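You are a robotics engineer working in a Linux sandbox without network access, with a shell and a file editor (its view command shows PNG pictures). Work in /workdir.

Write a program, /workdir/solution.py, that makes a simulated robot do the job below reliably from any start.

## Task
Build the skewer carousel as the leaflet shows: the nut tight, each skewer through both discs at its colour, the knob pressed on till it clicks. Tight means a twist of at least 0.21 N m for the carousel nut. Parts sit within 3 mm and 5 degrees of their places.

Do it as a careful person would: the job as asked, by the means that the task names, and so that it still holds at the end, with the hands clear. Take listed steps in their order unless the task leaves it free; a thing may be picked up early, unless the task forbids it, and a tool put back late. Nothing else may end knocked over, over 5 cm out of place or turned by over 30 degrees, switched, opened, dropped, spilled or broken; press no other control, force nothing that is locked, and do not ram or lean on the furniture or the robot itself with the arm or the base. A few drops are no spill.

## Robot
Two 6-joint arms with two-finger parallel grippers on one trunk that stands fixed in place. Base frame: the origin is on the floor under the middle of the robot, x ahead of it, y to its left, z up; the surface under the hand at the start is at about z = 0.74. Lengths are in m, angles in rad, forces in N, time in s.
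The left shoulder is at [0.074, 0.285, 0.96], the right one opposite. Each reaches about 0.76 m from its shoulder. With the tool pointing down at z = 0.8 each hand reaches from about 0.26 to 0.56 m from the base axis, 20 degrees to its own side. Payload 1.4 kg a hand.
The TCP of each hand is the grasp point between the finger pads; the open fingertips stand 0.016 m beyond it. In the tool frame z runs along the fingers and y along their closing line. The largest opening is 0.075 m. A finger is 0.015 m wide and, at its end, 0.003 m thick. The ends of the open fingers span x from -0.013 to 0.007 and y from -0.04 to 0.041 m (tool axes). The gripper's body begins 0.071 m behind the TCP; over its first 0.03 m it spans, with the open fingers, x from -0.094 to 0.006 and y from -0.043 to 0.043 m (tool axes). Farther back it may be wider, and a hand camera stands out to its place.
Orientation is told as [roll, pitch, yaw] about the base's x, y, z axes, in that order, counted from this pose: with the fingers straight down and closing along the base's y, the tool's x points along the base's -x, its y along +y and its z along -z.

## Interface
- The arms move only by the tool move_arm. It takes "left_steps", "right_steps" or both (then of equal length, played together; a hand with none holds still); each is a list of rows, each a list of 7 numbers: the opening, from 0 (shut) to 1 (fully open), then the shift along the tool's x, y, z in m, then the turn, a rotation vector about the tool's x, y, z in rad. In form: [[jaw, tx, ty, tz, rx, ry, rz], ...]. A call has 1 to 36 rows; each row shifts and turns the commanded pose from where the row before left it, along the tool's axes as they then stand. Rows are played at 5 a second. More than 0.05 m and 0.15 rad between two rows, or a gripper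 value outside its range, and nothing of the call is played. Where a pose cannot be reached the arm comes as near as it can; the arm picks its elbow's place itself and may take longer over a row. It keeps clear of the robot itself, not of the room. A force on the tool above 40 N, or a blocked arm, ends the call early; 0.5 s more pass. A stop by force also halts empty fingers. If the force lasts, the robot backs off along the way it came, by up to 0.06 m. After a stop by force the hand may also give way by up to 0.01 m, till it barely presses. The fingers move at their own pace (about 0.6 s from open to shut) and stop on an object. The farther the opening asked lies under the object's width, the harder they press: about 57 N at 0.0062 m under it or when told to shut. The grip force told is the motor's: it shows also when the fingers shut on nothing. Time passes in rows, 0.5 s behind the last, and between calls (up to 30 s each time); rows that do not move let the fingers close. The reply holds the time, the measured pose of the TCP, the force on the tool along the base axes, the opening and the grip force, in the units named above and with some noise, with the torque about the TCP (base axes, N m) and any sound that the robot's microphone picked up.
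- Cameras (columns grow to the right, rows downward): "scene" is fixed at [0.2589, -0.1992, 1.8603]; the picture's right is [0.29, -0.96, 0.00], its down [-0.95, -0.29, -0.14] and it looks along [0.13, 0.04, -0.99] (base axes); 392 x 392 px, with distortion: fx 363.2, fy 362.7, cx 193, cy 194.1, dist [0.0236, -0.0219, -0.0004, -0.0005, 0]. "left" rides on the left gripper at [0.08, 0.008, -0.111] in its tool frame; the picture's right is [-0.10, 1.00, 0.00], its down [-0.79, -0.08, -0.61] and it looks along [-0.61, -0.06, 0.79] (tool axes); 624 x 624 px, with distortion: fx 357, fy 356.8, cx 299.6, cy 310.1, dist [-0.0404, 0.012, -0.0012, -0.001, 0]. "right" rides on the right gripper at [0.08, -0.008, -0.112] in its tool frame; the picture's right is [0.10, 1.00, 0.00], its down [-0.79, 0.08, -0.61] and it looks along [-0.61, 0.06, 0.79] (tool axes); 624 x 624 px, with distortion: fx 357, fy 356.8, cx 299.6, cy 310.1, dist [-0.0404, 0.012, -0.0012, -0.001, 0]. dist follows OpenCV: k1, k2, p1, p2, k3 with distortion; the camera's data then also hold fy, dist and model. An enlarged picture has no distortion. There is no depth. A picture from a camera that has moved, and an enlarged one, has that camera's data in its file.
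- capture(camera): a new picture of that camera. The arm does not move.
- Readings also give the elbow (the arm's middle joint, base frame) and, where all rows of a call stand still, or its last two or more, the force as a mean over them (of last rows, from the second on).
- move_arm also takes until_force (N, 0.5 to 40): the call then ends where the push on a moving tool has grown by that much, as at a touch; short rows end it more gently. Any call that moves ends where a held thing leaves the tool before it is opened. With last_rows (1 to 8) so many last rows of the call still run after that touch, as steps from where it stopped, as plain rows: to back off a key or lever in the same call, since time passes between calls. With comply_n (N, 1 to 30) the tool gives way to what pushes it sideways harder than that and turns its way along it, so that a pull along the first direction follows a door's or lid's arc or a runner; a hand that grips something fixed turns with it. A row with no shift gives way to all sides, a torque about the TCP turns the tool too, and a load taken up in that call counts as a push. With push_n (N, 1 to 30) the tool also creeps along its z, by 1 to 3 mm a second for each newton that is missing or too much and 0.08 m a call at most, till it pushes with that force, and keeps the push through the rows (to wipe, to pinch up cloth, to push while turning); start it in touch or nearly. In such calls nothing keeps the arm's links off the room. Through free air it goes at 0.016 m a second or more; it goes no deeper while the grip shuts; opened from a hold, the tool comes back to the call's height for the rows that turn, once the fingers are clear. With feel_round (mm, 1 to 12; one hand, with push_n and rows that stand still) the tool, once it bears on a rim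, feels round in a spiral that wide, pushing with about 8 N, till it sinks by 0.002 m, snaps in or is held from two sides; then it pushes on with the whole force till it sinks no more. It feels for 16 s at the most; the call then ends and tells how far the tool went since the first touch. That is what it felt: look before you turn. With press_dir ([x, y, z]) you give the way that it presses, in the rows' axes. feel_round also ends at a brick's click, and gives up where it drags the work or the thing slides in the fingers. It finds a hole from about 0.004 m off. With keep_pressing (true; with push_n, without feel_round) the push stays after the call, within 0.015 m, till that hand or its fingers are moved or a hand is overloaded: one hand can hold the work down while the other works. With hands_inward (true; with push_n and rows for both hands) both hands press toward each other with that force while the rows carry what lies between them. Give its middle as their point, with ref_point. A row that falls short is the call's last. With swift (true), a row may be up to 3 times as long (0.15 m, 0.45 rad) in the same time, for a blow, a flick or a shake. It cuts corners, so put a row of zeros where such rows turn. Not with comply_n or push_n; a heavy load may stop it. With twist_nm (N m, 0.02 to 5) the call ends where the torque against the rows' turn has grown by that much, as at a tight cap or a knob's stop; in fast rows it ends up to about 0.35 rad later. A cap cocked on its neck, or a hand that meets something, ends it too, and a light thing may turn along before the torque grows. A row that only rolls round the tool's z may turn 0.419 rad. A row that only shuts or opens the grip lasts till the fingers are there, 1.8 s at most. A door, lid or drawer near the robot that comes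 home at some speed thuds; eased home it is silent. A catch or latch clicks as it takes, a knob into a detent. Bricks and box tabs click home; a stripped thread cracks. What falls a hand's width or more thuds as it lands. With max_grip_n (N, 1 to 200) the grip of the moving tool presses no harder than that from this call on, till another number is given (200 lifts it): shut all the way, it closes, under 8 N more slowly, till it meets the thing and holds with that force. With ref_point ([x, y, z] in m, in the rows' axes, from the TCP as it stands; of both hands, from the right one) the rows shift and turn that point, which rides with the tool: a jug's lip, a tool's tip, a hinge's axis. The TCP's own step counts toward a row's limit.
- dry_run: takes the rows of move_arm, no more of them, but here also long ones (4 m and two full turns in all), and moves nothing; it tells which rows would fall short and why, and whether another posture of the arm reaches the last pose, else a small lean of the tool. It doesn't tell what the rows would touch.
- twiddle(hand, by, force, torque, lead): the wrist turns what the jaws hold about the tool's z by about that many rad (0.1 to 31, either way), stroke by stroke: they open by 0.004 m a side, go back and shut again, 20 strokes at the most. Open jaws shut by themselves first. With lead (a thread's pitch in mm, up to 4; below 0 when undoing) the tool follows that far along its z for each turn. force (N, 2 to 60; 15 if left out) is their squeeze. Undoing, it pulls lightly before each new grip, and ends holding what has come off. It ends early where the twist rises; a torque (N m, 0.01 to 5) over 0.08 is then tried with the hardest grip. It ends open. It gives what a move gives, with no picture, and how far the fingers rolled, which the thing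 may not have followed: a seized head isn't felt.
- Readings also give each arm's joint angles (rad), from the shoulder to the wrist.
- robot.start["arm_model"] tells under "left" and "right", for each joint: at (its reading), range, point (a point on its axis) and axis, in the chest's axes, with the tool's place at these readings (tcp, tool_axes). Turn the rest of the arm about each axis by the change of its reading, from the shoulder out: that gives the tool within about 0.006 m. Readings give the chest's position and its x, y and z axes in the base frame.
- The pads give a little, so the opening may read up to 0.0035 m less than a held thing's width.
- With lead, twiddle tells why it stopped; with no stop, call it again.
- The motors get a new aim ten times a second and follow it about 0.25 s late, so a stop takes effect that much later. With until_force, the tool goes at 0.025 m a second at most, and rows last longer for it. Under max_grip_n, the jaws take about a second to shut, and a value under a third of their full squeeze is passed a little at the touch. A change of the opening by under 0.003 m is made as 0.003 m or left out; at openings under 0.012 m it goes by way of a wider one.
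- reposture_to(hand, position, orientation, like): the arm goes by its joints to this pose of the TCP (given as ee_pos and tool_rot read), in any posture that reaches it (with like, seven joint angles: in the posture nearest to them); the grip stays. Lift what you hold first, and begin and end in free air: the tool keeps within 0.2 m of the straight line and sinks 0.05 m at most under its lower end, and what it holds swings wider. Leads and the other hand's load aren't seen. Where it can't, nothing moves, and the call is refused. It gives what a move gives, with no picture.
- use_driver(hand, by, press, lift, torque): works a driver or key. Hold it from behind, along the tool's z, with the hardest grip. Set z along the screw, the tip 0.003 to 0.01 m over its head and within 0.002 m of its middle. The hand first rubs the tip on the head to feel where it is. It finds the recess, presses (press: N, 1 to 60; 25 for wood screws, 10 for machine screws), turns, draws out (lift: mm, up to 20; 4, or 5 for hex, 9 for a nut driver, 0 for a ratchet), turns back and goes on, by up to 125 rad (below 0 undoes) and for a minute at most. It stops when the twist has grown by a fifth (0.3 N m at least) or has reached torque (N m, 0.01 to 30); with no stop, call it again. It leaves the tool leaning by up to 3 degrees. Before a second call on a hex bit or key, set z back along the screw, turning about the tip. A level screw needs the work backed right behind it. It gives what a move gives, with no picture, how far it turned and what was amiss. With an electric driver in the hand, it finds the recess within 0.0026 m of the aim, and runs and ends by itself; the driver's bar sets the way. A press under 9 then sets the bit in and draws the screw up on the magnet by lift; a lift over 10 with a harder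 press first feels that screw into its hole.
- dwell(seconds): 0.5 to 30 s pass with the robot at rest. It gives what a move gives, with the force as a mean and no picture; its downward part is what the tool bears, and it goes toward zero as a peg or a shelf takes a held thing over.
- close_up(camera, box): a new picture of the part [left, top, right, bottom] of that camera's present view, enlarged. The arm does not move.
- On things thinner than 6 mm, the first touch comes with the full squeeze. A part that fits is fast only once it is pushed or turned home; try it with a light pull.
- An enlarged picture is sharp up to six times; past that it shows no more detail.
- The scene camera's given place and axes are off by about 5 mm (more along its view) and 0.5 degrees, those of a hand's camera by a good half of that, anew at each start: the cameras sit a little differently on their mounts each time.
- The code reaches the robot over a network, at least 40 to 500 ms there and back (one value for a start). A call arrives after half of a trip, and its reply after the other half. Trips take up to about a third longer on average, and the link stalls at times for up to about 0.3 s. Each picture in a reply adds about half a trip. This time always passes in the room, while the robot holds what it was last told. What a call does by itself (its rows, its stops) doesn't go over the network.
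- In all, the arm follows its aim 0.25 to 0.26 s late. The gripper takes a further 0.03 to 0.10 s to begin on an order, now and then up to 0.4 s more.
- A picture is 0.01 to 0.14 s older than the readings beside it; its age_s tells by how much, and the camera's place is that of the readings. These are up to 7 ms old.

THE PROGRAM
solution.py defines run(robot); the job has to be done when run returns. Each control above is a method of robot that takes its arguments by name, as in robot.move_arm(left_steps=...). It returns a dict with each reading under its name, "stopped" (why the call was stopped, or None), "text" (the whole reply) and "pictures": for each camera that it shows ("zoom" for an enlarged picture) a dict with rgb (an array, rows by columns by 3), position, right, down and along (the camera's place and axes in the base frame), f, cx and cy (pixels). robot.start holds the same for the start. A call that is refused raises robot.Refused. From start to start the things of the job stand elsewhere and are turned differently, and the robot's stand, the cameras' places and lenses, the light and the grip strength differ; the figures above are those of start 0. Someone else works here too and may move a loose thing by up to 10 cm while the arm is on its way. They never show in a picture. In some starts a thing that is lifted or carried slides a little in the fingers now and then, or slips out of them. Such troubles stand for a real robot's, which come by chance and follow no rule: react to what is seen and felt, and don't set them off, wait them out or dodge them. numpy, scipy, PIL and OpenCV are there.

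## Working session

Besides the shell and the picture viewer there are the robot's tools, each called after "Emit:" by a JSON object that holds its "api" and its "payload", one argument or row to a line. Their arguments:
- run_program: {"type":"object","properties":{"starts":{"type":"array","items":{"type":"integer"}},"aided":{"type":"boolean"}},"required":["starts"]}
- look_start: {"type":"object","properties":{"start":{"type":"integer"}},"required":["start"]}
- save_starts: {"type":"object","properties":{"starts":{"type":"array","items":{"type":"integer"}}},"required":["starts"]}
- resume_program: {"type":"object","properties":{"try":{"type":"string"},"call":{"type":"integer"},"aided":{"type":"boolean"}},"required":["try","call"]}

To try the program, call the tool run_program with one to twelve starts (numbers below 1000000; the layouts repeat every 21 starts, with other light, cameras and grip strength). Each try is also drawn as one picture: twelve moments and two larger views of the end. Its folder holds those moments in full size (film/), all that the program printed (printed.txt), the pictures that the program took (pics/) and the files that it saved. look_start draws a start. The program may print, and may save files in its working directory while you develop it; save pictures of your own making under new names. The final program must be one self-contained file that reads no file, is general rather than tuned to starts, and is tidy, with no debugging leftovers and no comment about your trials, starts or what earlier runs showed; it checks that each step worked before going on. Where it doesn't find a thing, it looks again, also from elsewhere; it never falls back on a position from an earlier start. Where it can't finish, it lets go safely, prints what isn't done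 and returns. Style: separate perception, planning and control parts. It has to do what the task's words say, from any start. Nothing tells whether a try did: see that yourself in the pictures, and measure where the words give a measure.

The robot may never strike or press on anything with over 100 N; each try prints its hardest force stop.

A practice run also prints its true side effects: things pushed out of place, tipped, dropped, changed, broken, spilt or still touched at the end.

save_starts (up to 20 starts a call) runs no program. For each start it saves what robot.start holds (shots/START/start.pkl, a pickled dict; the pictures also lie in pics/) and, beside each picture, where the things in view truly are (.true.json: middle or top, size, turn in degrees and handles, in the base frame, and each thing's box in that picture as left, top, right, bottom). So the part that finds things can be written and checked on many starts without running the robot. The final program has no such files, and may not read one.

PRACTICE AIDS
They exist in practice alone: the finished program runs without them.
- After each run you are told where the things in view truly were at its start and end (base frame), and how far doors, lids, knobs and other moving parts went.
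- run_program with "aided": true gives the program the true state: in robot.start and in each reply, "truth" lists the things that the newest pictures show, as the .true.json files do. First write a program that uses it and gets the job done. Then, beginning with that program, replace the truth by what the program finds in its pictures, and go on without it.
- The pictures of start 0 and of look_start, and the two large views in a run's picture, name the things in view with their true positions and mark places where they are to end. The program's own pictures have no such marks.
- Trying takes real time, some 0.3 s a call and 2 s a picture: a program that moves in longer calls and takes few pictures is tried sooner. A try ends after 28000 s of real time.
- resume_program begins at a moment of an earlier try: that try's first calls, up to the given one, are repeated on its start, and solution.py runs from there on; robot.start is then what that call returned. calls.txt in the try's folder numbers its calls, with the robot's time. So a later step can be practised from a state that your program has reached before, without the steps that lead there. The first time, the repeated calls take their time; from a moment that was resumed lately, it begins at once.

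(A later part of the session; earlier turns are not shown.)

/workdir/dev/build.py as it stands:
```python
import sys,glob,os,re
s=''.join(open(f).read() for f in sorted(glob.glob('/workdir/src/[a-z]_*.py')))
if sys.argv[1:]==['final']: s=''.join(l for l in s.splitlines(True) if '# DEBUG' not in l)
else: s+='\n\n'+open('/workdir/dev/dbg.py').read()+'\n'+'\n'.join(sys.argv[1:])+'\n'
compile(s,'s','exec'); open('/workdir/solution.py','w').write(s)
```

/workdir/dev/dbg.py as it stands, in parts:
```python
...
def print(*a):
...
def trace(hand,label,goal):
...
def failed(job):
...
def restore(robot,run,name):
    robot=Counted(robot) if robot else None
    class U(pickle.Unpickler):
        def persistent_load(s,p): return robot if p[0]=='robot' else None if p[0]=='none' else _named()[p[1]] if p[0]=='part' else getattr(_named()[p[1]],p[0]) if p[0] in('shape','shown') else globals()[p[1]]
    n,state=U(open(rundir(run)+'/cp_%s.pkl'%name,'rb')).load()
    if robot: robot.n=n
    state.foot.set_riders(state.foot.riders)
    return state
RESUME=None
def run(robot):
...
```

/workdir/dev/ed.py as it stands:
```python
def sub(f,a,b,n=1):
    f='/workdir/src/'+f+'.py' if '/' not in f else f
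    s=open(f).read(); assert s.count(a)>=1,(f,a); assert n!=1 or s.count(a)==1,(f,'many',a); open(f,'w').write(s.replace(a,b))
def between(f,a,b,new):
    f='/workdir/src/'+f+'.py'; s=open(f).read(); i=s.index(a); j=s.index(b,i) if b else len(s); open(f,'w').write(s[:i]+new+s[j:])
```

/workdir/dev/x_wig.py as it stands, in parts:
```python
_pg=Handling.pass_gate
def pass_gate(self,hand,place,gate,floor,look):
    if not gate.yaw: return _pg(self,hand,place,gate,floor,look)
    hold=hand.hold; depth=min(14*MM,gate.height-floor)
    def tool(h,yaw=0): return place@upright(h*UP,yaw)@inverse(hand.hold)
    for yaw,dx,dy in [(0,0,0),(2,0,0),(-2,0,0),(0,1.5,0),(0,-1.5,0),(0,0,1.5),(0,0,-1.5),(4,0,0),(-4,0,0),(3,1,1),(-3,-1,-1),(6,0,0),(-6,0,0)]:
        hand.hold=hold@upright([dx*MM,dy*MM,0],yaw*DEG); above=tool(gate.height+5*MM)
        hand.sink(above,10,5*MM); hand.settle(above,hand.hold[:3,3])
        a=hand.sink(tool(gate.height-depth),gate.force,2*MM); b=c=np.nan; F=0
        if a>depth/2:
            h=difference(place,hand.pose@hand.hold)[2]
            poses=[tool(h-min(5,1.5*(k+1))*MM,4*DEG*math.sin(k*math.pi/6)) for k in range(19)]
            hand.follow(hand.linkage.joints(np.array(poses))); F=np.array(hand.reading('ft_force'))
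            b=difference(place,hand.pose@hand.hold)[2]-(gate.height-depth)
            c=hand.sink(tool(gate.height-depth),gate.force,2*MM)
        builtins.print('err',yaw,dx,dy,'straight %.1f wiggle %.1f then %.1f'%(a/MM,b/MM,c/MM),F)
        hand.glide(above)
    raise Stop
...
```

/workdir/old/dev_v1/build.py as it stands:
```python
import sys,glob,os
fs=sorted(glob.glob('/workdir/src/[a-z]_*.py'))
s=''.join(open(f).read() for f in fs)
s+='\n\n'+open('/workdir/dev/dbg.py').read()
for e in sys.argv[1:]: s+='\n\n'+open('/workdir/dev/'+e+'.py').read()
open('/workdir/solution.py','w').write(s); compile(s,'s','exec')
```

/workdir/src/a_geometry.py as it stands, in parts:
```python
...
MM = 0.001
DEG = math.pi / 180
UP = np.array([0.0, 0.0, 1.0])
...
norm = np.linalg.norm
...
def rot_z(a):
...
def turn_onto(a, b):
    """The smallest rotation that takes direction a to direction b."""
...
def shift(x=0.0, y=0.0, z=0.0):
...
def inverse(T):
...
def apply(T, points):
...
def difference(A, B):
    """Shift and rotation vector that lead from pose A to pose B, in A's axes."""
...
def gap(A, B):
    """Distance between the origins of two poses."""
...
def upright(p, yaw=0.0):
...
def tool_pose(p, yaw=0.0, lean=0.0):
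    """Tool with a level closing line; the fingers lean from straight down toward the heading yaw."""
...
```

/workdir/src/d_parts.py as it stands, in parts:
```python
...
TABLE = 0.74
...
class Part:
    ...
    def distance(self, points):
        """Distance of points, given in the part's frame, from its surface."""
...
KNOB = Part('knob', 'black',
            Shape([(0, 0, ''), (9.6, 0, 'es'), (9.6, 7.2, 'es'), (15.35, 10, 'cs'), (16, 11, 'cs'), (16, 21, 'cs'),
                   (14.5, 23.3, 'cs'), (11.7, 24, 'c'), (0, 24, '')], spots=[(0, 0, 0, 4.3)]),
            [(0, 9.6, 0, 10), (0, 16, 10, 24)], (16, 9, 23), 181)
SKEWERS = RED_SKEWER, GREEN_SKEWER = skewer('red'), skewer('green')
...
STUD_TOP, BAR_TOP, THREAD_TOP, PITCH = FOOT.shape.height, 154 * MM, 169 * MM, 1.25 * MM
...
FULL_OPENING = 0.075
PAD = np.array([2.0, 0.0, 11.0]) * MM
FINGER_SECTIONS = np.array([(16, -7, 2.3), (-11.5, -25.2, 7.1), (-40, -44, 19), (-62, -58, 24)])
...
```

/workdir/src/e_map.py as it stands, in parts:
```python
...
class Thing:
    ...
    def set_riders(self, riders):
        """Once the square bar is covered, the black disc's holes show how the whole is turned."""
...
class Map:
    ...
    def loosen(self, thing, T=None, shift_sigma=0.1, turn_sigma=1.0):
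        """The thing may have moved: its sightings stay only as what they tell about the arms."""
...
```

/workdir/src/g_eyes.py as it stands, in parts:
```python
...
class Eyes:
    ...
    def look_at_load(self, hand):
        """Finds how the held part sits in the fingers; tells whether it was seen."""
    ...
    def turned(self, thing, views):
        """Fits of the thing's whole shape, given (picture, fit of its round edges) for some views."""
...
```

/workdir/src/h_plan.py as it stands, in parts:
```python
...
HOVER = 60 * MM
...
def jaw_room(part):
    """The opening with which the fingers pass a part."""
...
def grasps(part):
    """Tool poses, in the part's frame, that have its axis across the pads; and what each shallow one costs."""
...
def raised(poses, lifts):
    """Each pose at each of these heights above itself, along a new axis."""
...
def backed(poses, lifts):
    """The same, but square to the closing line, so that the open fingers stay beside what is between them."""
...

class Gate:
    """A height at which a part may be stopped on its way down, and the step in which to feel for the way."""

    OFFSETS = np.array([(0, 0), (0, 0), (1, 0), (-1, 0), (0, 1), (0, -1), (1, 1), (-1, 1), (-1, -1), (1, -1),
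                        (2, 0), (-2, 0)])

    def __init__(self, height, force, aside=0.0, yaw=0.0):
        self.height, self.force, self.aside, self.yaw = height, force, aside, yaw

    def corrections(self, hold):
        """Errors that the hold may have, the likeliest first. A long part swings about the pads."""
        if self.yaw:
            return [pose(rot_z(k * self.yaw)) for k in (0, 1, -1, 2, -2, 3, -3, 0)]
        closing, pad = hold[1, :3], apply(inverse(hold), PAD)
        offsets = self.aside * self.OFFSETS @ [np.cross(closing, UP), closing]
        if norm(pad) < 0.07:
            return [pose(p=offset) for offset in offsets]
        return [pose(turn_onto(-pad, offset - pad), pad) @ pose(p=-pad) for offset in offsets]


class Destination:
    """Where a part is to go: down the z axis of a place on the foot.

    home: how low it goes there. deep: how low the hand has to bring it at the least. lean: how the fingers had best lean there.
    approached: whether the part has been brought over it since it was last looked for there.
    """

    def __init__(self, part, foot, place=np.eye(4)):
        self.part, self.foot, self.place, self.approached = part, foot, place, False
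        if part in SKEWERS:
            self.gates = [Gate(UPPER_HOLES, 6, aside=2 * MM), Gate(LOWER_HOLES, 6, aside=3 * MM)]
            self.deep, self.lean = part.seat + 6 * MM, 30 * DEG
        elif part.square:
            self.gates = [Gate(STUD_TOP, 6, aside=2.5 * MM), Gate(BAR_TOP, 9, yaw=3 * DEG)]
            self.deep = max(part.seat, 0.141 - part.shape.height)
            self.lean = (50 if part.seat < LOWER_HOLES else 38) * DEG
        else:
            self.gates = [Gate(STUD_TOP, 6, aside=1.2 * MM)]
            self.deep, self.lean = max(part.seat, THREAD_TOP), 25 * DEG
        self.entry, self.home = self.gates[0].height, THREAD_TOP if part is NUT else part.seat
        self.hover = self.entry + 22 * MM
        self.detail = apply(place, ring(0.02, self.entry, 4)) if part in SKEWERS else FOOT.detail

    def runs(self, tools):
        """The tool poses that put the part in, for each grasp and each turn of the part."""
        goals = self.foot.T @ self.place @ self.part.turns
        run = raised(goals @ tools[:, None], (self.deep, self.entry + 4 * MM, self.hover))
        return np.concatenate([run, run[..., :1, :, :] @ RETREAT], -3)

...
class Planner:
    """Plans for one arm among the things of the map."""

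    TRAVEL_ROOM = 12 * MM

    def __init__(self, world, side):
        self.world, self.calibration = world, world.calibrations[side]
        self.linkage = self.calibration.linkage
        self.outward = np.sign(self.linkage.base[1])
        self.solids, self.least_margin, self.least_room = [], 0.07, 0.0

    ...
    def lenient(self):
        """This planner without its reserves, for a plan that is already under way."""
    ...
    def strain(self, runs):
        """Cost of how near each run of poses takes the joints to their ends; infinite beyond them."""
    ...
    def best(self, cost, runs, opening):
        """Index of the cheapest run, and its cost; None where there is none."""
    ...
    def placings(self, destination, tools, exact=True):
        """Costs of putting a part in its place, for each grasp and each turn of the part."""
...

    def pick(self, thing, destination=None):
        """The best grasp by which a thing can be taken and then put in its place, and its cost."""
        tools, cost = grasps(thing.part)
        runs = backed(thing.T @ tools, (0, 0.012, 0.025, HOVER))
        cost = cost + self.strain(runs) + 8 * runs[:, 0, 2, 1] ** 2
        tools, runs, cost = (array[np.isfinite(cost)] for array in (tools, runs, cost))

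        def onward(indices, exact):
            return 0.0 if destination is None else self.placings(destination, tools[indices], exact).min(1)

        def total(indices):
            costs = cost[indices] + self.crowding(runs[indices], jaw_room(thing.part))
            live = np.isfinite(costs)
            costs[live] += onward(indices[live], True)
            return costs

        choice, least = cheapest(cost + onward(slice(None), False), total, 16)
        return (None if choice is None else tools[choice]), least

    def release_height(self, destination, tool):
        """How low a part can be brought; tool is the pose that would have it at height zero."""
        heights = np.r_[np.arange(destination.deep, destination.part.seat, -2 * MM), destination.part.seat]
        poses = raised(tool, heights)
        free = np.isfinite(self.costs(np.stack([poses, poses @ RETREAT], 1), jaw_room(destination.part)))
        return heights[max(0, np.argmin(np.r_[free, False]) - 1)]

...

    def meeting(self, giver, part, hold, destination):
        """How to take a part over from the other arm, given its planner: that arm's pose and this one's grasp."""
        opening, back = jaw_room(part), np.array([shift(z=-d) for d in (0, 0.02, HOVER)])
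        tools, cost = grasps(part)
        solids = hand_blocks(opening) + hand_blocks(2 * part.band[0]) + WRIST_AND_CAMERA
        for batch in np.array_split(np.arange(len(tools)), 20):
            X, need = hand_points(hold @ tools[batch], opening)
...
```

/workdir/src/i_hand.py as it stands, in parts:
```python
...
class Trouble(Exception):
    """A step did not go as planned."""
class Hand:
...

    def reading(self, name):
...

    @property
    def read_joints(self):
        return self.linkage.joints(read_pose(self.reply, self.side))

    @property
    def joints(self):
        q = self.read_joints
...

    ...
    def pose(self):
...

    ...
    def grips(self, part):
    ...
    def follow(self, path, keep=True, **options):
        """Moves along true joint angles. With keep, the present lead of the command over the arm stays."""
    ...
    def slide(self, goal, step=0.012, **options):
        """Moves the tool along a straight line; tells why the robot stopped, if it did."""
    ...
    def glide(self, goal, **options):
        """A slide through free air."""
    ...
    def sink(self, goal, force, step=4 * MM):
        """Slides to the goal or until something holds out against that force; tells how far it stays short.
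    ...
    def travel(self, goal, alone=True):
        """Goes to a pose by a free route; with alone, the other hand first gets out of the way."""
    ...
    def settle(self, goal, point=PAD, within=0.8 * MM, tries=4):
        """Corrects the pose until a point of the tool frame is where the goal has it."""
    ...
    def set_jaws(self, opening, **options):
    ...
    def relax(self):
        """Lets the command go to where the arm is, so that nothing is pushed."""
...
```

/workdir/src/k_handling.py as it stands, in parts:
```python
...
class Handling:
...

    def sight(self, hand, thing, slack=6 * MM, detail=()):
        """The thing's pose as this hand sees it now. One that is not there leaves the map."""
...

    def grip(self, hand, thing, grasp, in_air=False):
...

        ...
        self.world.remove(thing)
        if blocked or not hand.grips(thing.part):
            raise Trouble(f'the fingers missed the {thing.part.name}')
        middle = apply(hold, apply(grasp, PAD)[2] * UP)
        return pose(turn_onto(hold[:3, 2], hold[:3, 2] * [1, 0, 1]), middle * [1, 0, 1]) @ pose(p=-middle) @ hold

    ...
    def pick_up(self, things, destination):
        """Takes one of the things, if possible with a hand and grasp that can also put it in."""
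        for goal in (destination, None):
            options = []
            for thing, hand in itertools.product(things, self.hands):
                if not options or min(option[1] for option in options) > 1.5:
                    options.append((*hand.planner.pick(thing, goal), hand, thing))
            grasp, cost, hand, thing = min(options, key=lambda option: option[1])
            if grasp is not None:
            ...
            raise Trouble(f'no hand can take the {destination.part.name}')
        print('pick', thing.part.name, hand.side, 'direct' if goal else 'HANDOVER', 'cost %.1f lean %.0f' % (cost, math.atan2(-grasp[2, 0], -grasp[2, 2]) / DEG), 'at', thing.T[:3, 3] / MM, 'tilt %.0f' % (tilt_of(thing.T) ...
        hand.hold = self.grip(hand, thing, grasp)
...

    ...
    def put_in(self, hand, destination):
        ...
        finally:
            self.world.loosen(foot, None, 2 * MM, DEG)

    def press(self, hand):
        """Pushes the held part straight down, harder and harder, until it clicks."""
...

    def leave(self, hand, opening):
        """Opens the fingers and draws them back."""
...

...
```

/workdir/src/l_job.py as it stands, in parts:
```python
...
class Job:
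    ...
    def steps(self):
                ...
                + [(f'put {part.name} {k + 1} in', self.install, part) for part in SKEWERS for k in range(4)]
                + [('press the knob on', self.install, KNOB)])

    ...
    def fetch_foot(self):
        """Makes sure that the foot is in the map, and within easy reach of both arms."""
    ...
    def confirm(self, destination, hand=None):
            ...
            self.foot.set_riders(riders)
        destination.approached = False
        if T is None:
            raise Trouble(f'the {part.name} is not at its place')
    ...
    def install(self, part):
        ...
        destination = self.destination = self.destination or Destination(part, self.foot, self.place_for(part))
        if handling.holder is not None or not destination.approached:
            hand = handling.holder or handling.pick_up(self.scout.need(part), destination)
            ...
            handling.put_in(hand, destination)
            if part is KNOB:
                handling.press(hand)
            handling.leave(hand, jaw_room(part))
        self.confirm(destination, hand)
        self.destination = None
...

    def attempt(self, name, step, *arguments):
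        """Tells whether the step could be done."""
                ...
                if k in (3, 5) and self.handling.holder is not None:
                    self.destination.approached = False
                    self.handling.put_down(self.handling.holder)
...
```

```bash
cd /workdir/dev && cp -r ../src ../src_bak_040 && cat > e1.py <<'EOF'
from ed import *
between('h_plan','class Gate:','class Destination:','''class Gate:
    """A height at which a part may be stopped on its way down, and the step in which to feel for the way."""

    OFFSETS = np.array([(0, 0), (0, 0), (1, 0), (-1, 0), (0, 1), (0, -1), (1, 1), (-1, 1), (-1, -1), (1, -1),
                        (2, 0), (-2, 0)])
    TURNS = (0, 1, -1, 2, -2, 0)

    def __init__(self, height, force, aside=0.0, yaw=0.0):
        self.height, self.force, self.aside, self.yaw = height, force, aside, yaw
        self.tries = len(self.TURNS if yaw else self.OFFSETS)

    def correction(self, hold, k):
        """The error that the hold is taken to have at the k-th try. A long part swings about the pads."""
        if self.yaw:
            return pose(rot_z(self.TURNS[k] * self.yaw))
        closing, pad = hold[1, :3], apply(inverse(hold), PAD)
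        offset = self.aside * self.OFFSETS[k] @ [np.cross(closing, UP), closing]
        return pose(p=offset) if norm(pad) < 0.07 else pose(turn_onto(-pad, offset - pad), pad) @ pose(p=-pad)


''')
sub('h_plan','''    home: how low it goes there. deep: how low the hand has to bring it at the least. lean: how the fingers had best lean there.
    approached: whether the part has been brought over it since it was last looked for there.
''','''    home: how low it goes there. deep: how low the hand has to bring it at the least. lean: how the fingers
    had best lean there. seen: the place as the carrying hand last saw it; None until the part is brought
    over it, and again once it has been looked for there.
''')
sub('h_plan',"self.part, self.foot, self.place, self.approached = part, foot, place, False","self.part, self.foot, self.place, self.seen = part, foot, place, None")
sub('h_plan',"Gate(BAR_TOP, 9, yaw=3 * DEG)","Gate(BAR_TOP, 9, yaw=7 * DEG)")
sub('h_plan','''    def runs(self, tools):
        """The tool poses''','''    def tool(self, hold, height, yaw=0.0):
        """The tool pose that has the held part at this height over the place."""
        return self.seen @ upright(height * UP, yaw) @ inverse(hold)

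    def height(self, T):
        """How high over the place a part at this pose is."""
        return difference(self.seen, T)[2]

    def runs(self, tools):
        """The tool poses''')
between('h_plan','    def pick(self, thing, destination=None):','        tools, runs, cost = (array','''    def pick(self, thing, destination=None):
        """The best grasp by which a thing can be taken and then put in its place, and its cost.
        A thing that the map has a little inside of what it rests on is taken to be higher."""
        points = apply(thing.T, thing.part.points)
        sunk = -min((points[:, 2] - TABLE).min(), self.world.distance(points, skip=thing).min())
        tools, cost = grasps(thing.part)
        runs = backed(shift(z=0 if thing.part in SKEWERS else np.clip(sunk, 0, 6 * MM)) @ thing.T @ tools,
                      (0, 0.012, 0.025, HOVER))
        cost = cost + self.strain(runs) + 8 * runs[:, 0, 2, 1] ** 2
        for T in self.misses:
            cost += 2 * (gap(runs[:, 0], T) < 0.03) * (np.abs(runs[:, 0, :3, 1] @ T[:3, 1]) > math.cos(25 * DEG))
''')
sub('h_plan','''    """Plans for one arm among the things of the map."""
''','''    """Plans for one arm among the things of the map. misses: tool poses at which a grasp has failed."""
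''')
sub('h_plan',"self.solids, self.least_margin, self.least_room = [], 0.07, 0.0","self.solids, self.misses, self.least_margin, self.least_room = [], [], 0.07, 0.0")
sub('h_plan','''    def release_height(self, destination, tool):
        """How low a part can be brought; tool is the pose that would have it at height zero."""''','''    def release_height(self, destination, hold):
        """How low the held part can be brought."""''')
sub('h_plan',"poses = raised(tool, heights)","poses = raised(destination.tool(hold, 0), heights)")
sub('h_plan','''    def meeting(self''','''    def pressing(self, top):
        """A tool pose, given from that of a thing's top, in which the shut fingertips bear on it; and its cost."""
        grid = np.array(list(itertools.product(np.arange(0, 360, 15), (0, 10, 20, 30)))) * DEG
        tools = np.array([tool_pose((0, 0, 0), yaw, lean) @ pose(p=-FINGERTIPS) for yaw, lean in grid])
        choice, cost = self.best(grid[:, 1] / (20 * DEG), raised(top @ tools, (7 * MM, 30 * MM)), 0.0)
        return (None if choice is None else tools[choice]), cost

    def meeting(self''')
sub('d_parts',"PAD = np.array([2.0, 0.0, 11.0]) * MM","PAD, FINGERTIPS = np.array([(2, 0, 11), (3, 0, 16)]) * MM")

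sub('k_handling',"""        if blocked or not hand.grips(thing.part):
""","""        if blocked or not hand.grips(thing.part):
            hand.planner.misses.append(seen @ grasp)
""")
sub('k_handling','''        for goal in (destination, None):
            options = []
            for thing, hand in itertools.product(things, self.hands):
                if not options or min(option[1] for option in options) > 1.5:
                    options.append((*hand.planner.pick(thing, goal), hand, thing))
''','''        for goal, strict in ((destination, True), (destination, False), (None, True), (None, False)):
            options = []
            for thing, hand in itertools.product(things, self.hands):
                if not options or min(option[1] for option in options) > 1.5:
                    planner = hand.planner if strict else hand.planner.lenient()
                    options.append((*planner.pick(thing, goal), hand, thing))
''')
sub('k_handling',"'direct' if goal else 'HANDOVER',","'direct' if goal else 'HANDOVER', '' if strict else 'LENIENT',")
between('k_handling','    def pass_gate(self','    def leave(self','''    def line_up(self, hand, destination):
        """Looks how the place and the held part stand to each other."""
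        destination.seen = self.sight(hand, destination.foot, 12 * MM, destination.detail) @ destination.place
        if not self.eyes.look_at_load(hand):
            raise Trouble(f'the {hand.load.name} is not seen in the fingers')
        if np.isinf(hand.planner.lenient().placings(destination, inverse(hand.hold)[None])[0, 0]):
            raise Trouble(f'the {hand.load.name} has slid in the fingers')

    def poise(self, hand, destination, gate):
        """Brings the held part just above a gate."""
        above = destination.tool(hand.hold, gate.height + 5 * MM)
        if hand.pose[2, 3] > above[2, 3] + 4 * MM:
            hand.sink(above, 10, 5 * MM)
        hand.settle(above, hand.hold[:3, 3])
        trace(hand, 'gate', above)  # DEBUG

    def wriggle(self, hand, destination):
        """Turns the held part to and fro under a light push, so that its square hole finds the bar."""
        height = destination.height(hand.pose @ hand.hold)
        poses = [destination.tool(hand.hold, height - min(5, 1.5 * (k + 1)) * MM, 5 * DEG * math.sin(k * math.pi / 6))
                 for k in range(19)]
        stopped = hand.follow(hand.linkage.joints(np.array(poses)))
        if stopped:
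            raise Trouble(stopped)

    def pass_gate(self, hand, destination, gate):
        """Lowers the held part through a narrow point; where it is stopped, tries beside or turned."""
        part, depth = hand.load, min(14 * MM, gate.height - hand.load.seat)

        def gets_through():
            return hand.sink(destination.tool(hand.hold, gate.height - depth), gate.force, 2 * MM) < depth / 2

        for k in range(gate.tries):
            if gate is destination.gates[0] and (k or not part.square):
                self.poise(hand, destination, gate)
                self.line_up(hand, destination)
            hold, hand.hold = hand.hold, hand.hold @ gate.correction(hand.hold, k)
            self.poise(hand, destination, gate)
            if gets_through():
                return
            print('BLOCKED at %.1f' % (destination.height(hand.pose @ hand.hold) / MM))  # DEBUG
            if gate.yaw:
                self.wriggle(hand, destination)
                if gets_through():
                    return
                print('BLOCKED still at %.1f' % (destination.height(hand.pose @ hand.hold) / MM))  # DEBUG
            hand.glide(destination.tool(hand.hold, gate.height + 5 * MM))
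            hand.hold = hold
            self.world.loosen(destination.foot, None, 2 * MM, DEG)
        raise Trouble(f'the {part.name} does not go in')

    def lower(self, hand, destination):
        """Takes a part that is past its gates as far down as the hand can."""
        part, height = hand.load, hand.planner.release_height(destination, hand.hold)
        for _ in range(3):
            short = hand.sink(destination.tool(hand.hold, height), 8, 5 * MM if part.square else 3 * MM)
            print('release at %.1f planned %.1f seat %.1f' % (destination.height(hand.pose @ hand.hold) / MM, height / MM, part.seat / MM))  # DEBUG
            if height + short < max(height, destination.home) + 5 * MM:
                return
        raise Trouble(f'the {part.name} sticks on its way down')

    def put_in(self, hand, destination):
        """Brings the held part over its place and down, and leaves it there."""
        hand.travel(destination.foot.T @ destination.place @ shift(z=destination.hover) @ inverse(hand.hold))
        hand.heard = hand.partner.heard = ''
        self.line_up(hand, destination)
        try:
            for gate in destination.gates:
                self.pass_gate(hand, destination, gate)
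            self.lower(hand, destination)
        finally:
            self.world.loosen(destination.foot, None, 2 * MM, 2 * DEG)
        self.leave(hand, jaw_room(hand.load))

    def press(self, foot, height):
        """Pushes down on the shaft's top with the shut fingertips, harder and harder, until it clicks."""
        tool, _, hand = min(((*hand.planner.pressing(foot.T @ shift(z=height)), hand) for hand in self.hands),
                            key=lambda option: option[1])
        if tool is None:
            raise Trouble('no hand can press there')
        print('press', hand.side, 'lean %.0f' % (math.atan2(-tool[2, 0], -tool[2, 2]) / DEG))  # DEBUG
        hand.opening = 0.0
        hand.travel(foot.T @ shift(z=height + 30 * MM) @ tool)
        touch = self.sight(hand, foot, 8 * MM) @ shift(z=height) @ tool
        hand.settle(shift(z=5 * MM) @ touch, FINGERTIPS)
        hand.sink(touch, 6, 2 * MM)
        before = hand.reading('ft_force')[2]
        for _ in range(20):
            depth = touch[2, 3] - hand.pose[2, 3]
            if self.clicked or depth > 10 * MM or hand.reading('ft_force')[2] - before > 30:
                break
            if hand.slide(shift(z=-depth - 2.5 * MM) @ touch, step=1.3 * MM):
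                break
            trace(hand, 'press', touch)  # DEBUG
        hand.relax()
        hand.glide(shift(z=30 * MM) @ touch)
        hand.set_jaws(0.03)
        self.world.loosen(foot, None, 2 * MM, DEG)
        return hand

''')
sub('k_handling','''    def sight(self, hand, thing''','''    @property
    def clicked(self):
        """Whether a click was heard since the last part was brought over its place."""
        return any(sound in hand.heard for hand in self.hands for sound in ('snap', 'click'))

    def sight(self, hand, thing''')
sub('l_job',"+ [('press the knob on', self.install, KNOB)])","+ [('put the knob on', self.install, KNOB), ('press the knob till it clicks', self.press_knob)])")
sub('l_job',"        destination.approached = False\n        if T is None:","        destination.seen = None\n        if T is None:")
sub('l_job',"not destination.approached:","destination.seen is None:")
sub('l_job',"""            if part is KNOB:
                handling.press(hand)
            handling.leave(hand, jaw_room(part))
""","")
sub('l_job',"self.destination.approached = False","self.destination.seen = None")
sub('l_job','''    def attempt(self''','''    def press_knob(self):
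        if not self.handling.clicked:
            self.fetch_foot()
            self.handling.press(self.foot, KNOB.seat + KNOB.shape.height)
        if not self.handling.clicked:
            raise Trouble('the knob does not click')

    def attempt(self''')
sub('k_handling',"""        self.world.loosen(foot, None, 2 * MM, DEG)
        return hand
""","""        self.world.loosen(foot, None, 2 * MM, DEG)
""")
EOF
python3 e1.py && cd .. && grep -n "approached" src/*; python3 dev/build.py MAX_FAILS=8 "RESUME=('038_start36',18)"; grep -n "HEARD" runs/038_start*/log.txt | head -40; cat dev/tr.sh
```

```text
runs/038_start30/log.txt:587:   HEARD snap at call 796 t=1537
runs/038_start36/log.txt:664:   HEARD snap at call 901 t=1430
runs/038_start43/log.txt:644:   HEARD snap at call 861 t=1597
runs/038_start67/log.txt:684:   HEARD snap at call 890 t=1434
for d in /workdir/runs/$1*; do echo "== $(basename $d) $(tail -1 $d/printed.txt) blocks $(grep -c BLOCKED $d/log.txt)"; grep -A1 "Trouble\|HEARD\|TEXT\|Traceback\|HANDOVER" $d/log.txt | grep "Trouble\|at call\|HEARD\|TEXT\|Traceback\|HANDOVER" | cut -c1-${2:-170} | uniq; done
```

```bash
cd /workdir && python3 - <<'EOF'
s=open('dev/dbg.py').read()
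s=s.replace("    state.foot.set_riders(state.foot.riders)\n","    state.foot.set_riders(state.foot.riders)\n    for h in state.hands: h.planner.__dict__.setdefault('misses',[])\n")
open('dev/dbg.py','w').write(s)
EOF
python3 dev/build.py MAX_FAILS=8 "RESUME=('038_start36',18)"; grep "DONE 18\|DONE 7 " runs/038_start*/log.txt
```

```text
runs/038_start30/log.txt:DONE 7 put the brass collar on call 336 t=714 real 496
runs/038_start30/log.txt:DONE 18 put green skewer 4 in call 767 t=1496 real 1103
runs/038_start32/log.txt:DONE 7 put the brass collar on call 322 t=640 real 475
runs/038_start36/log.txt:DONE 7 put the brass collar on call 352 t=606 real 463
runs/038_start36/log.txt:DONE 18 put green skewer 4 in call 791 t=1306 real 1034
runs/038_start43/log.txt:DONE 7 put the brass collar on call 390 t=782 real 550
runs/038_start43/log.txt:DONE 18 put green skewer 4 in call 836 t=1560 real 1157
runs/038_start67/log.txt:DONE 7 put the brass collar on call 413 t=717 real 527
runs/038_start67/log.txt:DONE 18 put green skewer 4 in call 866 t=1404 real 1103
```

Emit:
{"api": "resume_program", "payload": {
  "try": "038_start36",
  "call": 791,
  "aided": true
}}

```text
start 36: the program ran to its end; ended at 1390 s after 57 calls; force stops 0; side effects: none; picture: runs/041_start36/film.png
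truly, at the start (base frame, m): carousel foot middle [0.423, 0.035, 0.835], turned -178.0 degrees; drip pan middle [0.41, -0.198, 0.758], turned 166.0 degrees; short spacer middle [0.451, 0.41, 0.756], turned -6.0 degrees; silver skewer disc middle [0.569, 0.256, 0.758], turned -107.0 degrees; long spacer middle [0.531, 0.443, 0.778], turned 125.0 degrees; black skewer disc middle [0.382, 0.259, 0.758], turned -89.0 degrees; brass collar middle [0.302, 0.444, 0.753], turned 167.0 degrees; red skewer middle [0.34, -0.329, 0.809], turned -90.0 degrees; green skewer middle [0.412, -0.329, 0.809], turned -90.0 degrees; red skewer middle [0.376, -0.329, 0.809], turned -90.0 degrees; green skewer middle [0.52, -0.329, 0.809], turned -90.0 degrees; red skewer middle [0.448, -0.329, 0.809], turned -90.0 degrees; green skewer middle [0.556, -0.329, 0.809], turned -90.0 degrees; red skewer middle [0.484, -0.329, 0.809], turned -90.0 degrees; green skewer middle [0.592, -0.329, 0.809], turned -90.0 degrees; carousel nut middle [0.558, -0.114, 0.755], turned -131.0 degrees
truly, at the end (base frame, m): carousel foot middle [0.399, 0.017, 0.835], turned 179.0 degrees; drip pan middle [0.399, 0.017, 0.762], turned 180.0 degrees; short spacer middle [0.399, 0.017, 0.78], turned -90.0 degrees; silver skewer disc middle [0.399, 0.017, 0.798], turned 179.0 degrees; long spacer middle [0.399, 0.017, 0.838], turned 89.0 degrees; black skewer disc middle [0.399, 0.017, 0.878], turned -91.0 degrees; brass collar middle [0.399, 0.017, 0.895], turned -2.0 degrees; red skewer middle [0.397, -0.039, 0.833], turned -55.0 degrees; green skewer middle [0.359, -0.023, 0.833], turned -42.0 degrees; red skewer middle [0.342, 0.017, 0.833], turned -43.0 degrees; green skewer middle [0.438, -0.024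, 0.833], turned -54.0 degrees; red skewer middle [0.455, 0.015, 0.833], turned -43.0 degrees; green skewer middle [0.36, 0.056, 0.833], turned -38.0 degrees; red skewer middle [0.4, 0.072, 0.833], turned -43.0 degrees; green skewer middle [0.439, 0.056, 0.833], turned -43.0 degrees; carousel nut middle [0.399, 0.017, 0.909], turned -141.0 degrees
steps done 20 fails 0 calls 848 real 747 cpu 3 MB 138
```

```bash
cd /workdir && cut -c1-190 runs/041_start36/log.txt | tail -60; cat runs/041_start36/printed.txt
```

```text
pick knob right direct  cost 5.6 lean 85 at [ 638.1 -178.9  744.7] tilt 55
    c792 r travel off [0.1 0.1 2. ] rot 0.3 F [ 0.3 -0.7  1.7] Mz 0.02 gap 45.5
  [1 c793 r] look knob 0.67 tilt 55.0 at [ 648.5 -175.7  751. ]
  [2 c795 r] look knob 0.61 tilt 55.0 at [ 647.8 -175.   750. ]
    c800 r sink off [0.4 0.2 2.2] rot 0.3 F [2.4 0.5 0.5] Mz 0.01 gap 45.5
    c801 r sink off [1.1 0.5 0.1] rot 0.2 F [-4.7 -0.8  1.5] Mz -0.02 gap 45.5
    c803 r shut off [ 0.1 -0.1 -0.4] rot 0.3 F [-2.9  0.1 -0.1] Mz -0.02 gap 30.4
  [3 c805 r] load knob 0.72 tilt 54.9 at [ 647.7 -175.   779.7] change [-0.3  0.4  0.9] [ 0.2  0.1 -0. ]
    c807 r travel off [-0.1  0.2 -2.4] rot 1.0 F [ 2.3  1.7 -1.4] Mz 0.01 gap 30.4
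  [4 c809 r] look foot 0.50 tilt 0.4 err [ 4.2 12.4  0.8] yaw 1.9 true tilt 0
  [5 c810 r] load knob 0.78 tilt 1.1 at [403.2  28.1 961.7] change [-0.2 -0.2 -0.1] [-0.1  0.  -0. ]
    c811 r sink off [-0.6 -0.3  2.5] rot 0.1 F [-0.3 -2.1  1.4] Mz 0.02 gap 30.4
    c812 r sink off [-0.6  0.7 -0.5] rot 0.5 F [0.  0.1 2.4] Mz -0.02 gap 30.4
    c816 r gate off [-0.1 -0.1 -0.3] rot 0.1 F [-0.2 -1.  -3.1] Mz 0.02 gap 30.4
  [6 c818 r] look foot 0.62 tilt 0.3 err [ 4.4 11.6  0.8] yaw 1.6 true tilt 0
  [7 c819 r] load knob 0.74 tilt 0.4 at [403.5  28.7 947.7] change [-0. -0. -0.] [-0. -0. -0.]
    c820 r gate off [ 0.2 -0.3 -0.4] rot 0.2 F [ 2.2  1.5 -1.1] Mz 0.03 gap 30.4
    c821 r sink off [ 0.7 -0.1  1.5] rot 0.5 F [ 0.1 -0.4  2.1] Mz -0.02 gap 30.4
    c822 r sink off [0.6 0.2 0.9] rot 0.4 F [-2.1 -1.5  1.8] Mz -0.03 gap 30.4
    c823 r sink off [-0.1 -0.1  1. ] rot 0.6 F [0.8 1.  2.3] Mz 0.01 gap 30.4
release at 182.0 planned 181.0 seat 181.0
  [8 c827 r] look foot 0.49 tilt 0.2 err [ 4.9 11.2  8. ] yaw 1.7 true tilt 0
  [9 c828 r] rider knob 0.74 tilt 0.5 at [404.   28.3 934.7] change [-0.2  0.1  1.3] [-0.3  0.3  0. ]
DONE 19 put the knob on call 828 t=1348 real 722
press left lean 20
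    c830 r travel off [ 3.4 -0.2 -0.1] rot 0.4 F [ 0.9 -0.6 -1.1] Mz -0.01 gap 46.4
    c831 l travel off [ 2.4  1.  -0.9] rot 0.5 F [ 1.9 -1.   1. ] Mz -0.06 gap 0.0
  [10 c832 l] look foot 0.74 tilt 0.5 err [ 3.9 11.7  6. ] yaw 2.1 true tilt 0
    c836 l sink off [ 1.  -0.6  4.6] rot 0.1 F [-3.4  2.4 -2.8] Mz -0.01 gap 0.0 STOP
    c837 l sink off [ 0.7 -0.9  4.4] rot 0.4 F [-3.3  3.1 -0.7] Mz 0.02 gap 0.0 STOP
    c838 l press off [ 0.4 -0.1  3. ] rot 0.1 F [ 2.3 -2.5  5.9] Mz 0.02 gap 0.0
    c839 l press off [ 0.1 -0.6  2.3] rot 0.2 F [-1.6  1.5  6.3] Mz 0.01 gap 0.0
    c840 l press off [ 0.4 -0.2  1.5] rot 0.5 F [-3.3  3.3  7.8] Mz -0.01 gap 0.0
    c841 l press off [ 0.7 -0.6  1.8] rot 0.3 F [ 0.5 -0.7 14.8] Mz -0.02 gap 0.0
    c842 l press off [ 1.  -0.2  1.2] rot 0.1 F [-2.3  2.8 12.9] Mz -0.02 gap 0.0
   HEARD snap at call 843 t=1378
    c843 l press off [-0.3 -0.4 -0.4] rot 0.4 F [-0.4  0.7 18. ] Mz -0.02 gap 0.0
DONE 20 press the knob till it clicks call 846 t=1382 real 744
    c848 l travel off [ 0.6  1.5 -0. ] rot 0.3 F [0.8 1.2 1.4] Mz 0.00 gap 30.0
The carousel is built.
steps done 20 fails 0 calls 848 real 747 cpu 3 MB 138
```

```bash
cd /workdir && python3 dev/build.py MAX_FAILS=8
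```

```text
(no output)
```

Emit:
{"api": "run_program", "payload": {
  "starts": [53,23,24,26,27],
  "aided": true
}}

```text
start 53: the program ran to its end; ended at 1470 s after 898 calls; force stops 0; side effects: none; picture: runs/042_start53/film.png
truly, at the start (base frame, m): carousel foot middle [0.43, -0.02, 0.835], turned -89.0 degrees; drip pan middle [0.3, -0.247, 0.758], turned -88.0 degrees; short spacer middle [0.408, 0.376, 0.756], turned -76.0 degrees; silver skewer disc middle [0.475, 0.229, 0.758], turned -91.0 degrees; long spacer middle [0.485, 0.398, 0.778], turned -61.0 degrees; black skewer disc middle [0.308, 0.247, 0.758], turned 9.0 degrees; brass collar middle [0.266, 0.4, 0.755], turned 41.0 degrees; red skewer middle [0.29, -0.379, 0.809], turned -90.0 degrees; green skewer middle [0.362, -0.379, 0.809], turned -90.0 degrees; red skewer middle [0.326, -0.379, 0.809], turned -90.0 degrees; green skewer middle [0.47, -0.379, 0.809], turned -90.0 degrees; red skewer middle [0.398, -0.379, 0.809], turned -90.0 degrees; green skewer middle [0.506, -0.379, 0.809], turned -90.0 degrees; red skewer middle [0.434, -0.379, 0.809], turned -90.0 degrees; green skewer middle [0.542, -0.379, 0.809], turned -90.0 degrees; carousel nut middle [0.585, -0.186, 0.749], turned 112.0 degrees
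truly, at the end (base frame, m): carousel foot middle [0.406, -0.009, 0.835], turned -91.0 degrees; drip pan middle [0.406, -0.009, 0.762], turned -91.0 degrees; short spacer middle [0.406, -0.009, 0.78], turned -91.0 degrees; silver skewer disc middle [0.406, -0.009, 0.798], turned -91.0 degrees; long spacer middle [0.406, -0.009, 0.838], turned -92.0 degrees; black skewer disc middle [0.406, -0.009, 0.878], turned -2.0 degrees; brass collar middle [0.406, -0.009, 0.895], turned -92.0 degrees; red skewer middle [0.35, -0.008, 0.833], turned -17.0 degrees; green skewer middle [0.447, 0.03, 0.833], turned -46.0 degrees; red skewer middle [0.404, -0.064, 0.833], turned -32.0 degrees; green skewer middle [0.367, 0.031, 0.833], turned -32.0 degrees; red skewer middle [0.462, -0.012, 0.833], turned -47.0 degrees; green skewer middle [0.365, -0.048, 0.833], turned -32.0 degrees; red skewer middle [0.409, 0.046, 0.833], turned -48.0 degrees; green skewer middle [0.444, -0.051, 0.833], turned -47.0 degrees; carousel nut middle [0.406, -0.009, 0.909], turned 130.0 degrees
steps done 20 fails 0 calls 898 real 1192 cpu 107 MB 517

start 23: the program ran to its end; ended at 1641 s after 656 calls; force stops 0; side effects: carousel pan is still touched; picture: runs/042_start23/film.png
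truly, at the start (base frame, m): carousel foot middle [0.505, 0.136, 0.835], turned 6.0 degrees; drip pan middle [0.399, -0.089, 0.758], turned -90.0 degrees; short spacer middle [0.379, 0.47, 0.756], turned 173.0 degrees; silver skewer disc middle [0.525, 0.34, 0.758], turned -91.0 degrees; long spacer middle [0.6, 0.441, 0.778], turned -131.0 degrees; black skewer disc middle [0.359, 0.342, 0.758], turned -91.0 degrees; brass collar middle [0.348, 0.536, 0.752], turned 47.0 degrees; red skewer middle [0.337, -0.237, 0.809], turned -90.0 degrees; green skewer middle [0.409, -0.236, 0.809], turned -90.0 degrees; red skewer middle [0.373, -0.236, 0.809], turned -90.0 degrees; green skewer middle [0.517, -0.236, 0.809], turned -90.0 degrees; red skewer middle [0.445, -0.236, 0.809], turned -90.0 degrees; green skewer middle [0.553, -0.236, 0.809], turned -90.0 degrees; red skewer middle [0.481, -0.236, 0.809], turned -90.0 degrees; green skewer middle [0.589, -0.235, 0.809], turned -90.0 degrees; carousel nut middle [0.591, -0.054, 0.755], turned 143.0 degrees
truly, at the end (base frame, m): carousel foot middle [0.324, 0.115, 0.835], turned -13.0 degrees; drip pan middle [0.338, 0.116, 0.954], turned -99.0 degrees; short spacer middle [0.379, 0.47, 0.756], turned 173.0 degrees; silver skewer disc middle [0.525, 0.34, 0.758], turned -91.0 degrees; long spacer middle [0.6, 0.441, 0.778], turned -131.0 degrees; black skewer disc middle [0.359, 0.342, 0.758], turned -91.0 degrees; brass collar middle [0.348, 0.536, 0.752], turned 47.0 degrees; red skewer middle [0.337, -0.237, 0.809], turned -90.0 degrees; green skewer middle [0.409, -0.236, 0.809], turned -90.0 degrees; red skewer middle [0.373, -0.236, 0.809], turned -90.0 degrees; green skewer middle [0.517, -0.236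, 0.809], turned -90.0 degrees; red skewer middle [0.445, -0.236, 0.809], turned -90.0 degrees; green skewer middle [0.553, -0.236, 0.809], turned -90.0 degrees; red skewer middle [0.481, -0.236, 0.809], turned -90.0 degrees; green skewer middle [0.589, -0.235, 0.809], turned -90.0 degrees; carousel nut middle [0.591, -0.054, 0.755], turned 143.0 degrees
steps done 1 fails 8 calls 656 real 917 cpu 145 MB 528

start 24: the program ran to its end; ended at 1542 s after 901 calls; force stops 0; side effects: none; picture: runs/042_start24/film.png
truly, at the start (base frame, m): carousel foot middle [0.435, 0.004, 0.835], turned -85.0 degrees; drip pan middle [0.436, -0.227, 0.758], turned 117.0 degrees; short spacer middle [0.474, 0.334, 0.756], turned 177.0 degrees; silver skewer disc middle [0.543, 0.225, 0.758], turned -87.0 degrees; long spacer middle [0.597, 0.381, 0.778], turned 112.0 degrees; black skewer disc middle [0.352, 0.225, 0.758], turned -177.0 degrees; brass collar middle [0.372, 0.398, 0.755], turned -39.0 degrees; red skewer middle [0.344, -0.364, 0.809], turned -93.0 degrees; green skewer middle [0.416, -0.368, 0.809], turned -93.0 degrees; red skewer middle [0.38, -0.366, 0.809], turned -93.0 degrees; green skewer middle [0.524, -0.373, 0.809], turned -93.0 degrees; red skewer middle [0.452, -0.369, 0.809], turned -93.0 degrees; green skewer middle [0.56, -0.375, 0.809], turned -93.0 degrees; red skewer middle [0.488, -0.371, 0.809], turned -93.0 degrees; green skewer middle [0.596, -0.377, 0.809], turned -93.0 degrees; carousel nut middle [0.622, -0.215, 0.755], turned -1.0 degrees
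truly, at the end (base frame, m): carousel foot middle [0.389, -0.002, 0.835], turned -85.0 degrees; drip pan middle [0.389, -0.002, 0.762], turned 96.0 degrees; short spacer middle [0.389, -0.002, 0.78], turned 94.0 degrees; silver skewer disc middle [0.389, -0.002, 0.798], turned -86.0 degrees; long spacer middle [0.389, -0.002, 0.838], turned 94.0 degrees; black skewer disc middle [0.389, -0.002, 0.878], turned -177.0 degrees; brass collar middle [0.389, -0.002, 0.895], turned -86.0 degrees; red skewer middle [0.393, -0.059, 0.833], turned -45.0 degrees; green skewer middle [0.431, -0.04, 0.833], turned -45.0 degrees; red skewer middle [0.446, 0.001, 0.833], turned -60.0 degrees; green skewer middle [0.426, 0.039, 0.833], turned -45.0 degrees; red skewer middle [0.386, 0.053, 0.833], turned -1.0 degrees; green skewer middle [0.348, 0.035, 0.833], turned -26.0 degrees; red skewer middle [0.333, -0.005, 0.833], turned -27.0 degrees; green skewer middle [0.353, -0.044, 0.833], turned -45.0 degrees; carousel nut middle [0.389, -0.002, 0.909], turned 40.0 degrees
steps done 20 fails 0 calls 901 real 1147 cpu 109 MB 527

start 26: the program ran to its end; ended at 1478 s after 957 calls; force stops 0; side effects: none; picture: runs/042_start26/film.png
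truly, at the start (base frame, m): carousel foot middle [0.472, 0.022, 0.835], turned -89.0 degrees; drip pan middle [0.384, -0.214, 0.758], turned -6.0 degrees; short spacer middle [0.305, 0.438, 0.748], turned 68.0 degrees; silver skewer disc middle [0.544, 0.242, 0.758], turned -99.0 degrees; long spacer middle [0.602, 0.36, 0.778], turned 53.0 degrees; black skewer disc middle [0.38, 0.267, 0.758], turned -99.0 degrees; brass collar middle [0.407, 0.379, 0.755], turned 97.0 degrees; red skewer middle [0.344, -0.354, 0.809], turned -89.0 degrees; green skewer middle [0.416, -0.353, 0.809], turned -89.0 degrees; red skewer middle [0.38, -0.353, 0.809], turned -89.0 degrees; green skewer middle [0.524, -0.35, 0.809], turned -89.0 degrees; red skewer middle [0.452, -0.352, 0.809], turned -89.0 degrees; green skewer middle [0.56, -0.349, 0.809], turned -89.0 degrees; red skewer middle [0.488, -0.351, 0.809], turned -89.0 degrees; green skewer middle [0.596, -0.348, 0.809], turned -89.0 degrees; carousel nut middle [0.614, -0.138, 0.755], turned 27.0 degrees
truly, at the end (base frame, m): carousel foot middle [0.377, 0.009, 0.835], turned -88.0 degrees; drip pan middle [0.376, 0.008, 0.762], turned 0.0 degrees; silver skewer disc middle [0.377, 0.009, 0.798], turned -89.0 degrees; long spacer middle [0.377, 0.008, 0.838], turned 3.0 degrees; black skewer disc middle [0.377, 0.008, 0.878], turned -89.0 degrees; brass collar middle [0.377, 0.008, 0.895], turned 1.0 degrees; red skewer middle [0.433, 0.009, 0.833], turned -43.0 degrees; green skewer middle [0.338, 0.048, 0.833], turned -28.0 degrees; red skewer middle [0.321, 0.007, 0.833], turned -29.0 degrees; green skewer middle [0.416, 0.048, 0.833], turned -44.0 degrees; red skewer middle [0.376, 0.064, 0.833], turned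 -29.0 degrees; green skewer middle [0.417, -0.032, 0.833], turned -56.0 degrees; red skewer middle [0.378, -0.048, 0.833], turned -43.0 degrees; green skewer middle [0.338, -0.033, 0.833], turned -44.0 degrees; carousel nut middle [0.377, 0.009, 0.909], turned 34.0 degrees; lifting knob middle [0.377, 0.009, 0.933], turned -62.0 degrees
steps done 20 fails 1 calls 957 real 1162 cpu 107 MB 526

start 27: the program ran to its end; ended at 1766 s after 1094 calls; force stops 0; side effects: none; picture: runs/042_start27/film.png
truly, at the start (base frame, m): carousel foot middle [0.512, 0.146, 0.835], turned -85.0 degrees; drip pan middle [0.394, -0.108, 0.758], turned -88.0 degrees; short spacer middle [0.427, 0.551, 0.756], turned 27.0 degrees; silver skewer disc middle [0.565, 0.384, 0.758], turned -85.0 degrees; long spacer middle [0.621, 0.53, 0.778], turned -178.0 degrees; black skewer disc middle [0.395, 0.387, 0.758], turned 11.0 degrees; brass collar middle [0.371, 0.531, 0.755], turned -9.0 degrees; red skewer middle [0.337, -0.257, 0.809], turned -88.0 degrees; green skewer middle [0.409, -0.254, 0.809], turned -88.0 degrees; red skewer middle [0.373, -0.256, 0.809], turned -88.0 degrees; green skewer middle [0.516, -0.25, 0.809], turned -88.0 degrees; red skewer middle [0.445, -0.253, 0.809], turned -88.0 degrees; green skewer middle [0.552, -0.248, 0.809], turned -88.0 degrees; red skewer middle [0.481, -0.251, 0.809], turned -88.0 degrees; green skewer middle [0.588, -0.247, 0.809], turned -88.0 degrees; carousel nut middle [0.595, -0.092, 0.755], turned 69.0 degrees
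truly, at the end (base frame, m): carousel foot middle [0.357, 0.084, 0.835], turned -87.0 degrees; drip pan middle [0.358, 0.084, 0.762], turned -88.0 degrees; silver skewer disc middle [0.358, 0.084, 0.798], turned -177.0 degrees; long spacer middle [0.357, 0.084, 0.838], turned 93.0 degrees; black skewer disc middle [0.357, 0.084, 0.878], turned 1.0 degrees; brass collar middle [0.357, 0.084, 0.895], turned -89.0 degrees; red skewer middle [0.358, 0.029, 0.833], turned -41.0 degrees; green skewer middle [0.397, 0.045, 0.833], turned -56.0 degrees; red skewer middle [0.413, 0.086, 0.833], turned -86.0 degrees; green skewer middle [0.395, 0.125, 0.833], turned -59.0 degrees; red skewer middle [0.357, 0.14, 0.833], turned -11.0 degrees; green skewer middle [0.68, -0.218, 0.745], turned -105.0 degrees; red skewer middle [0.301, 0.082, 0.833], turned -41.0 degrees; green skewer middle [0.617, -0.251, 0.78], turned -78.0 degrees; carousel nut middle [0.357, 0.084, 0.909], turned 61.0 degrees; lifting knob middle [0.635, -0.134, 0.752], turned -38.0 degrees
steps done 16 fails 8 calls 1094 real 1399 cpu 139 MB 530
```

```bash
cd /workdir && bash dev/tr.sh 042
```

```text
== 042_start23 steps done 1 fails 8 calls 656 real 917 cpu 145 MB 528 blocks 24
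Trouble at "put the drip pan on": the foot is not where it was
   at call 365 sight < haul < fetch_foot < install < attempt
Trouble at "put the drip pan on": the foot is not where it was
   at call 394 sight < haul < fetch_foot < install < attempt
Trouble at "put the drip pan on": the foot is not where it was
   at call 456 sight < line_up < put_in < install < attempt
Trouble at "put the drip pan on": the drip pan does not go in
   at call 573 pass_gate < put_in < install < attempt
Trouble at "put the drip pan on": the drip pan does not go in
   at call 643 pass_gate < put_in < install < attempt
Trouble at "put the drip pan on": there is no place for the drip pan
   at call 646 put_down < attempt
Trouble at "put the drip pan on": the foot is not where it was
   at call 653 sight < line_up < put_in < install < attempt
Trouble at "withdraw": there is no place for the drip pan
   at call 656 put_down < withdraw < attempt
== 042_start24 steps done 20 fails 0 calls 901 real 1147 cpu 109 MB 527 blocks 2
pick knob right HANDOVER  cost 0.0 lean -140 at [ 678.8 -309.4  761.5] tilt 179
   HEARD snap at call 895 t=1528
== 042_start26 steps done 20 fails 1 calls 957 real 1162 cpu 107 MB 526 blocks 2
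Trouble at "put the long spacer on": the long spacer sticks on its way down
   at call 292 lower < put_in < install < attempt
   HEARD snap at call 951 t=1465
== 042_start27 steps done 16 fails 8 calls 1094 real 1399 cpu 139 MB 530 blocks 4
Trouble at "put green skewer 2 in": the green skewer sits too high
   at call 830 confirm < install < attempt
Trouble at "put green skewer 2 in": the foot is not where it was
   at call 859 sight < line_up < pass_gate < put_in < install < attempt
Trouble at "put green skewer 2 in": no free route
   at call 863 travel < rest < travel < face < look_near < find < need < fetch_foot < install < attempt
Trouble at "put green skewer 2 in": the foot is not where it was
   at call 922 sight < line_up < pass_gate < put_in < install < attempt
Trouble at "put green skewer 2 in": no free route
   at call 926 travel < rest < travel < face < look_near < find < need < fetch_foot < install < attempt
   HEARD thud at call 938 t=1497
Trouble at "put green skewer 3 in": the green skewer is not where it was
   at call 1020 sight < grip < pick_up < install < attempt
Trouble at "put green skewer 3 in": the green skewer is not where it was
   at call 1025 sight < grip < pick_up < install < attempt
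Trouble at "put green skewer 3 in": no hand can take the green skewer
   at call 1094 pick_up < install < attempt
== 042_start53 steps done 20 fails 0 calls 898 real 1192 cpu 107 MB 517 blocks 3
   HEARD snap at call 893 t=1458
```

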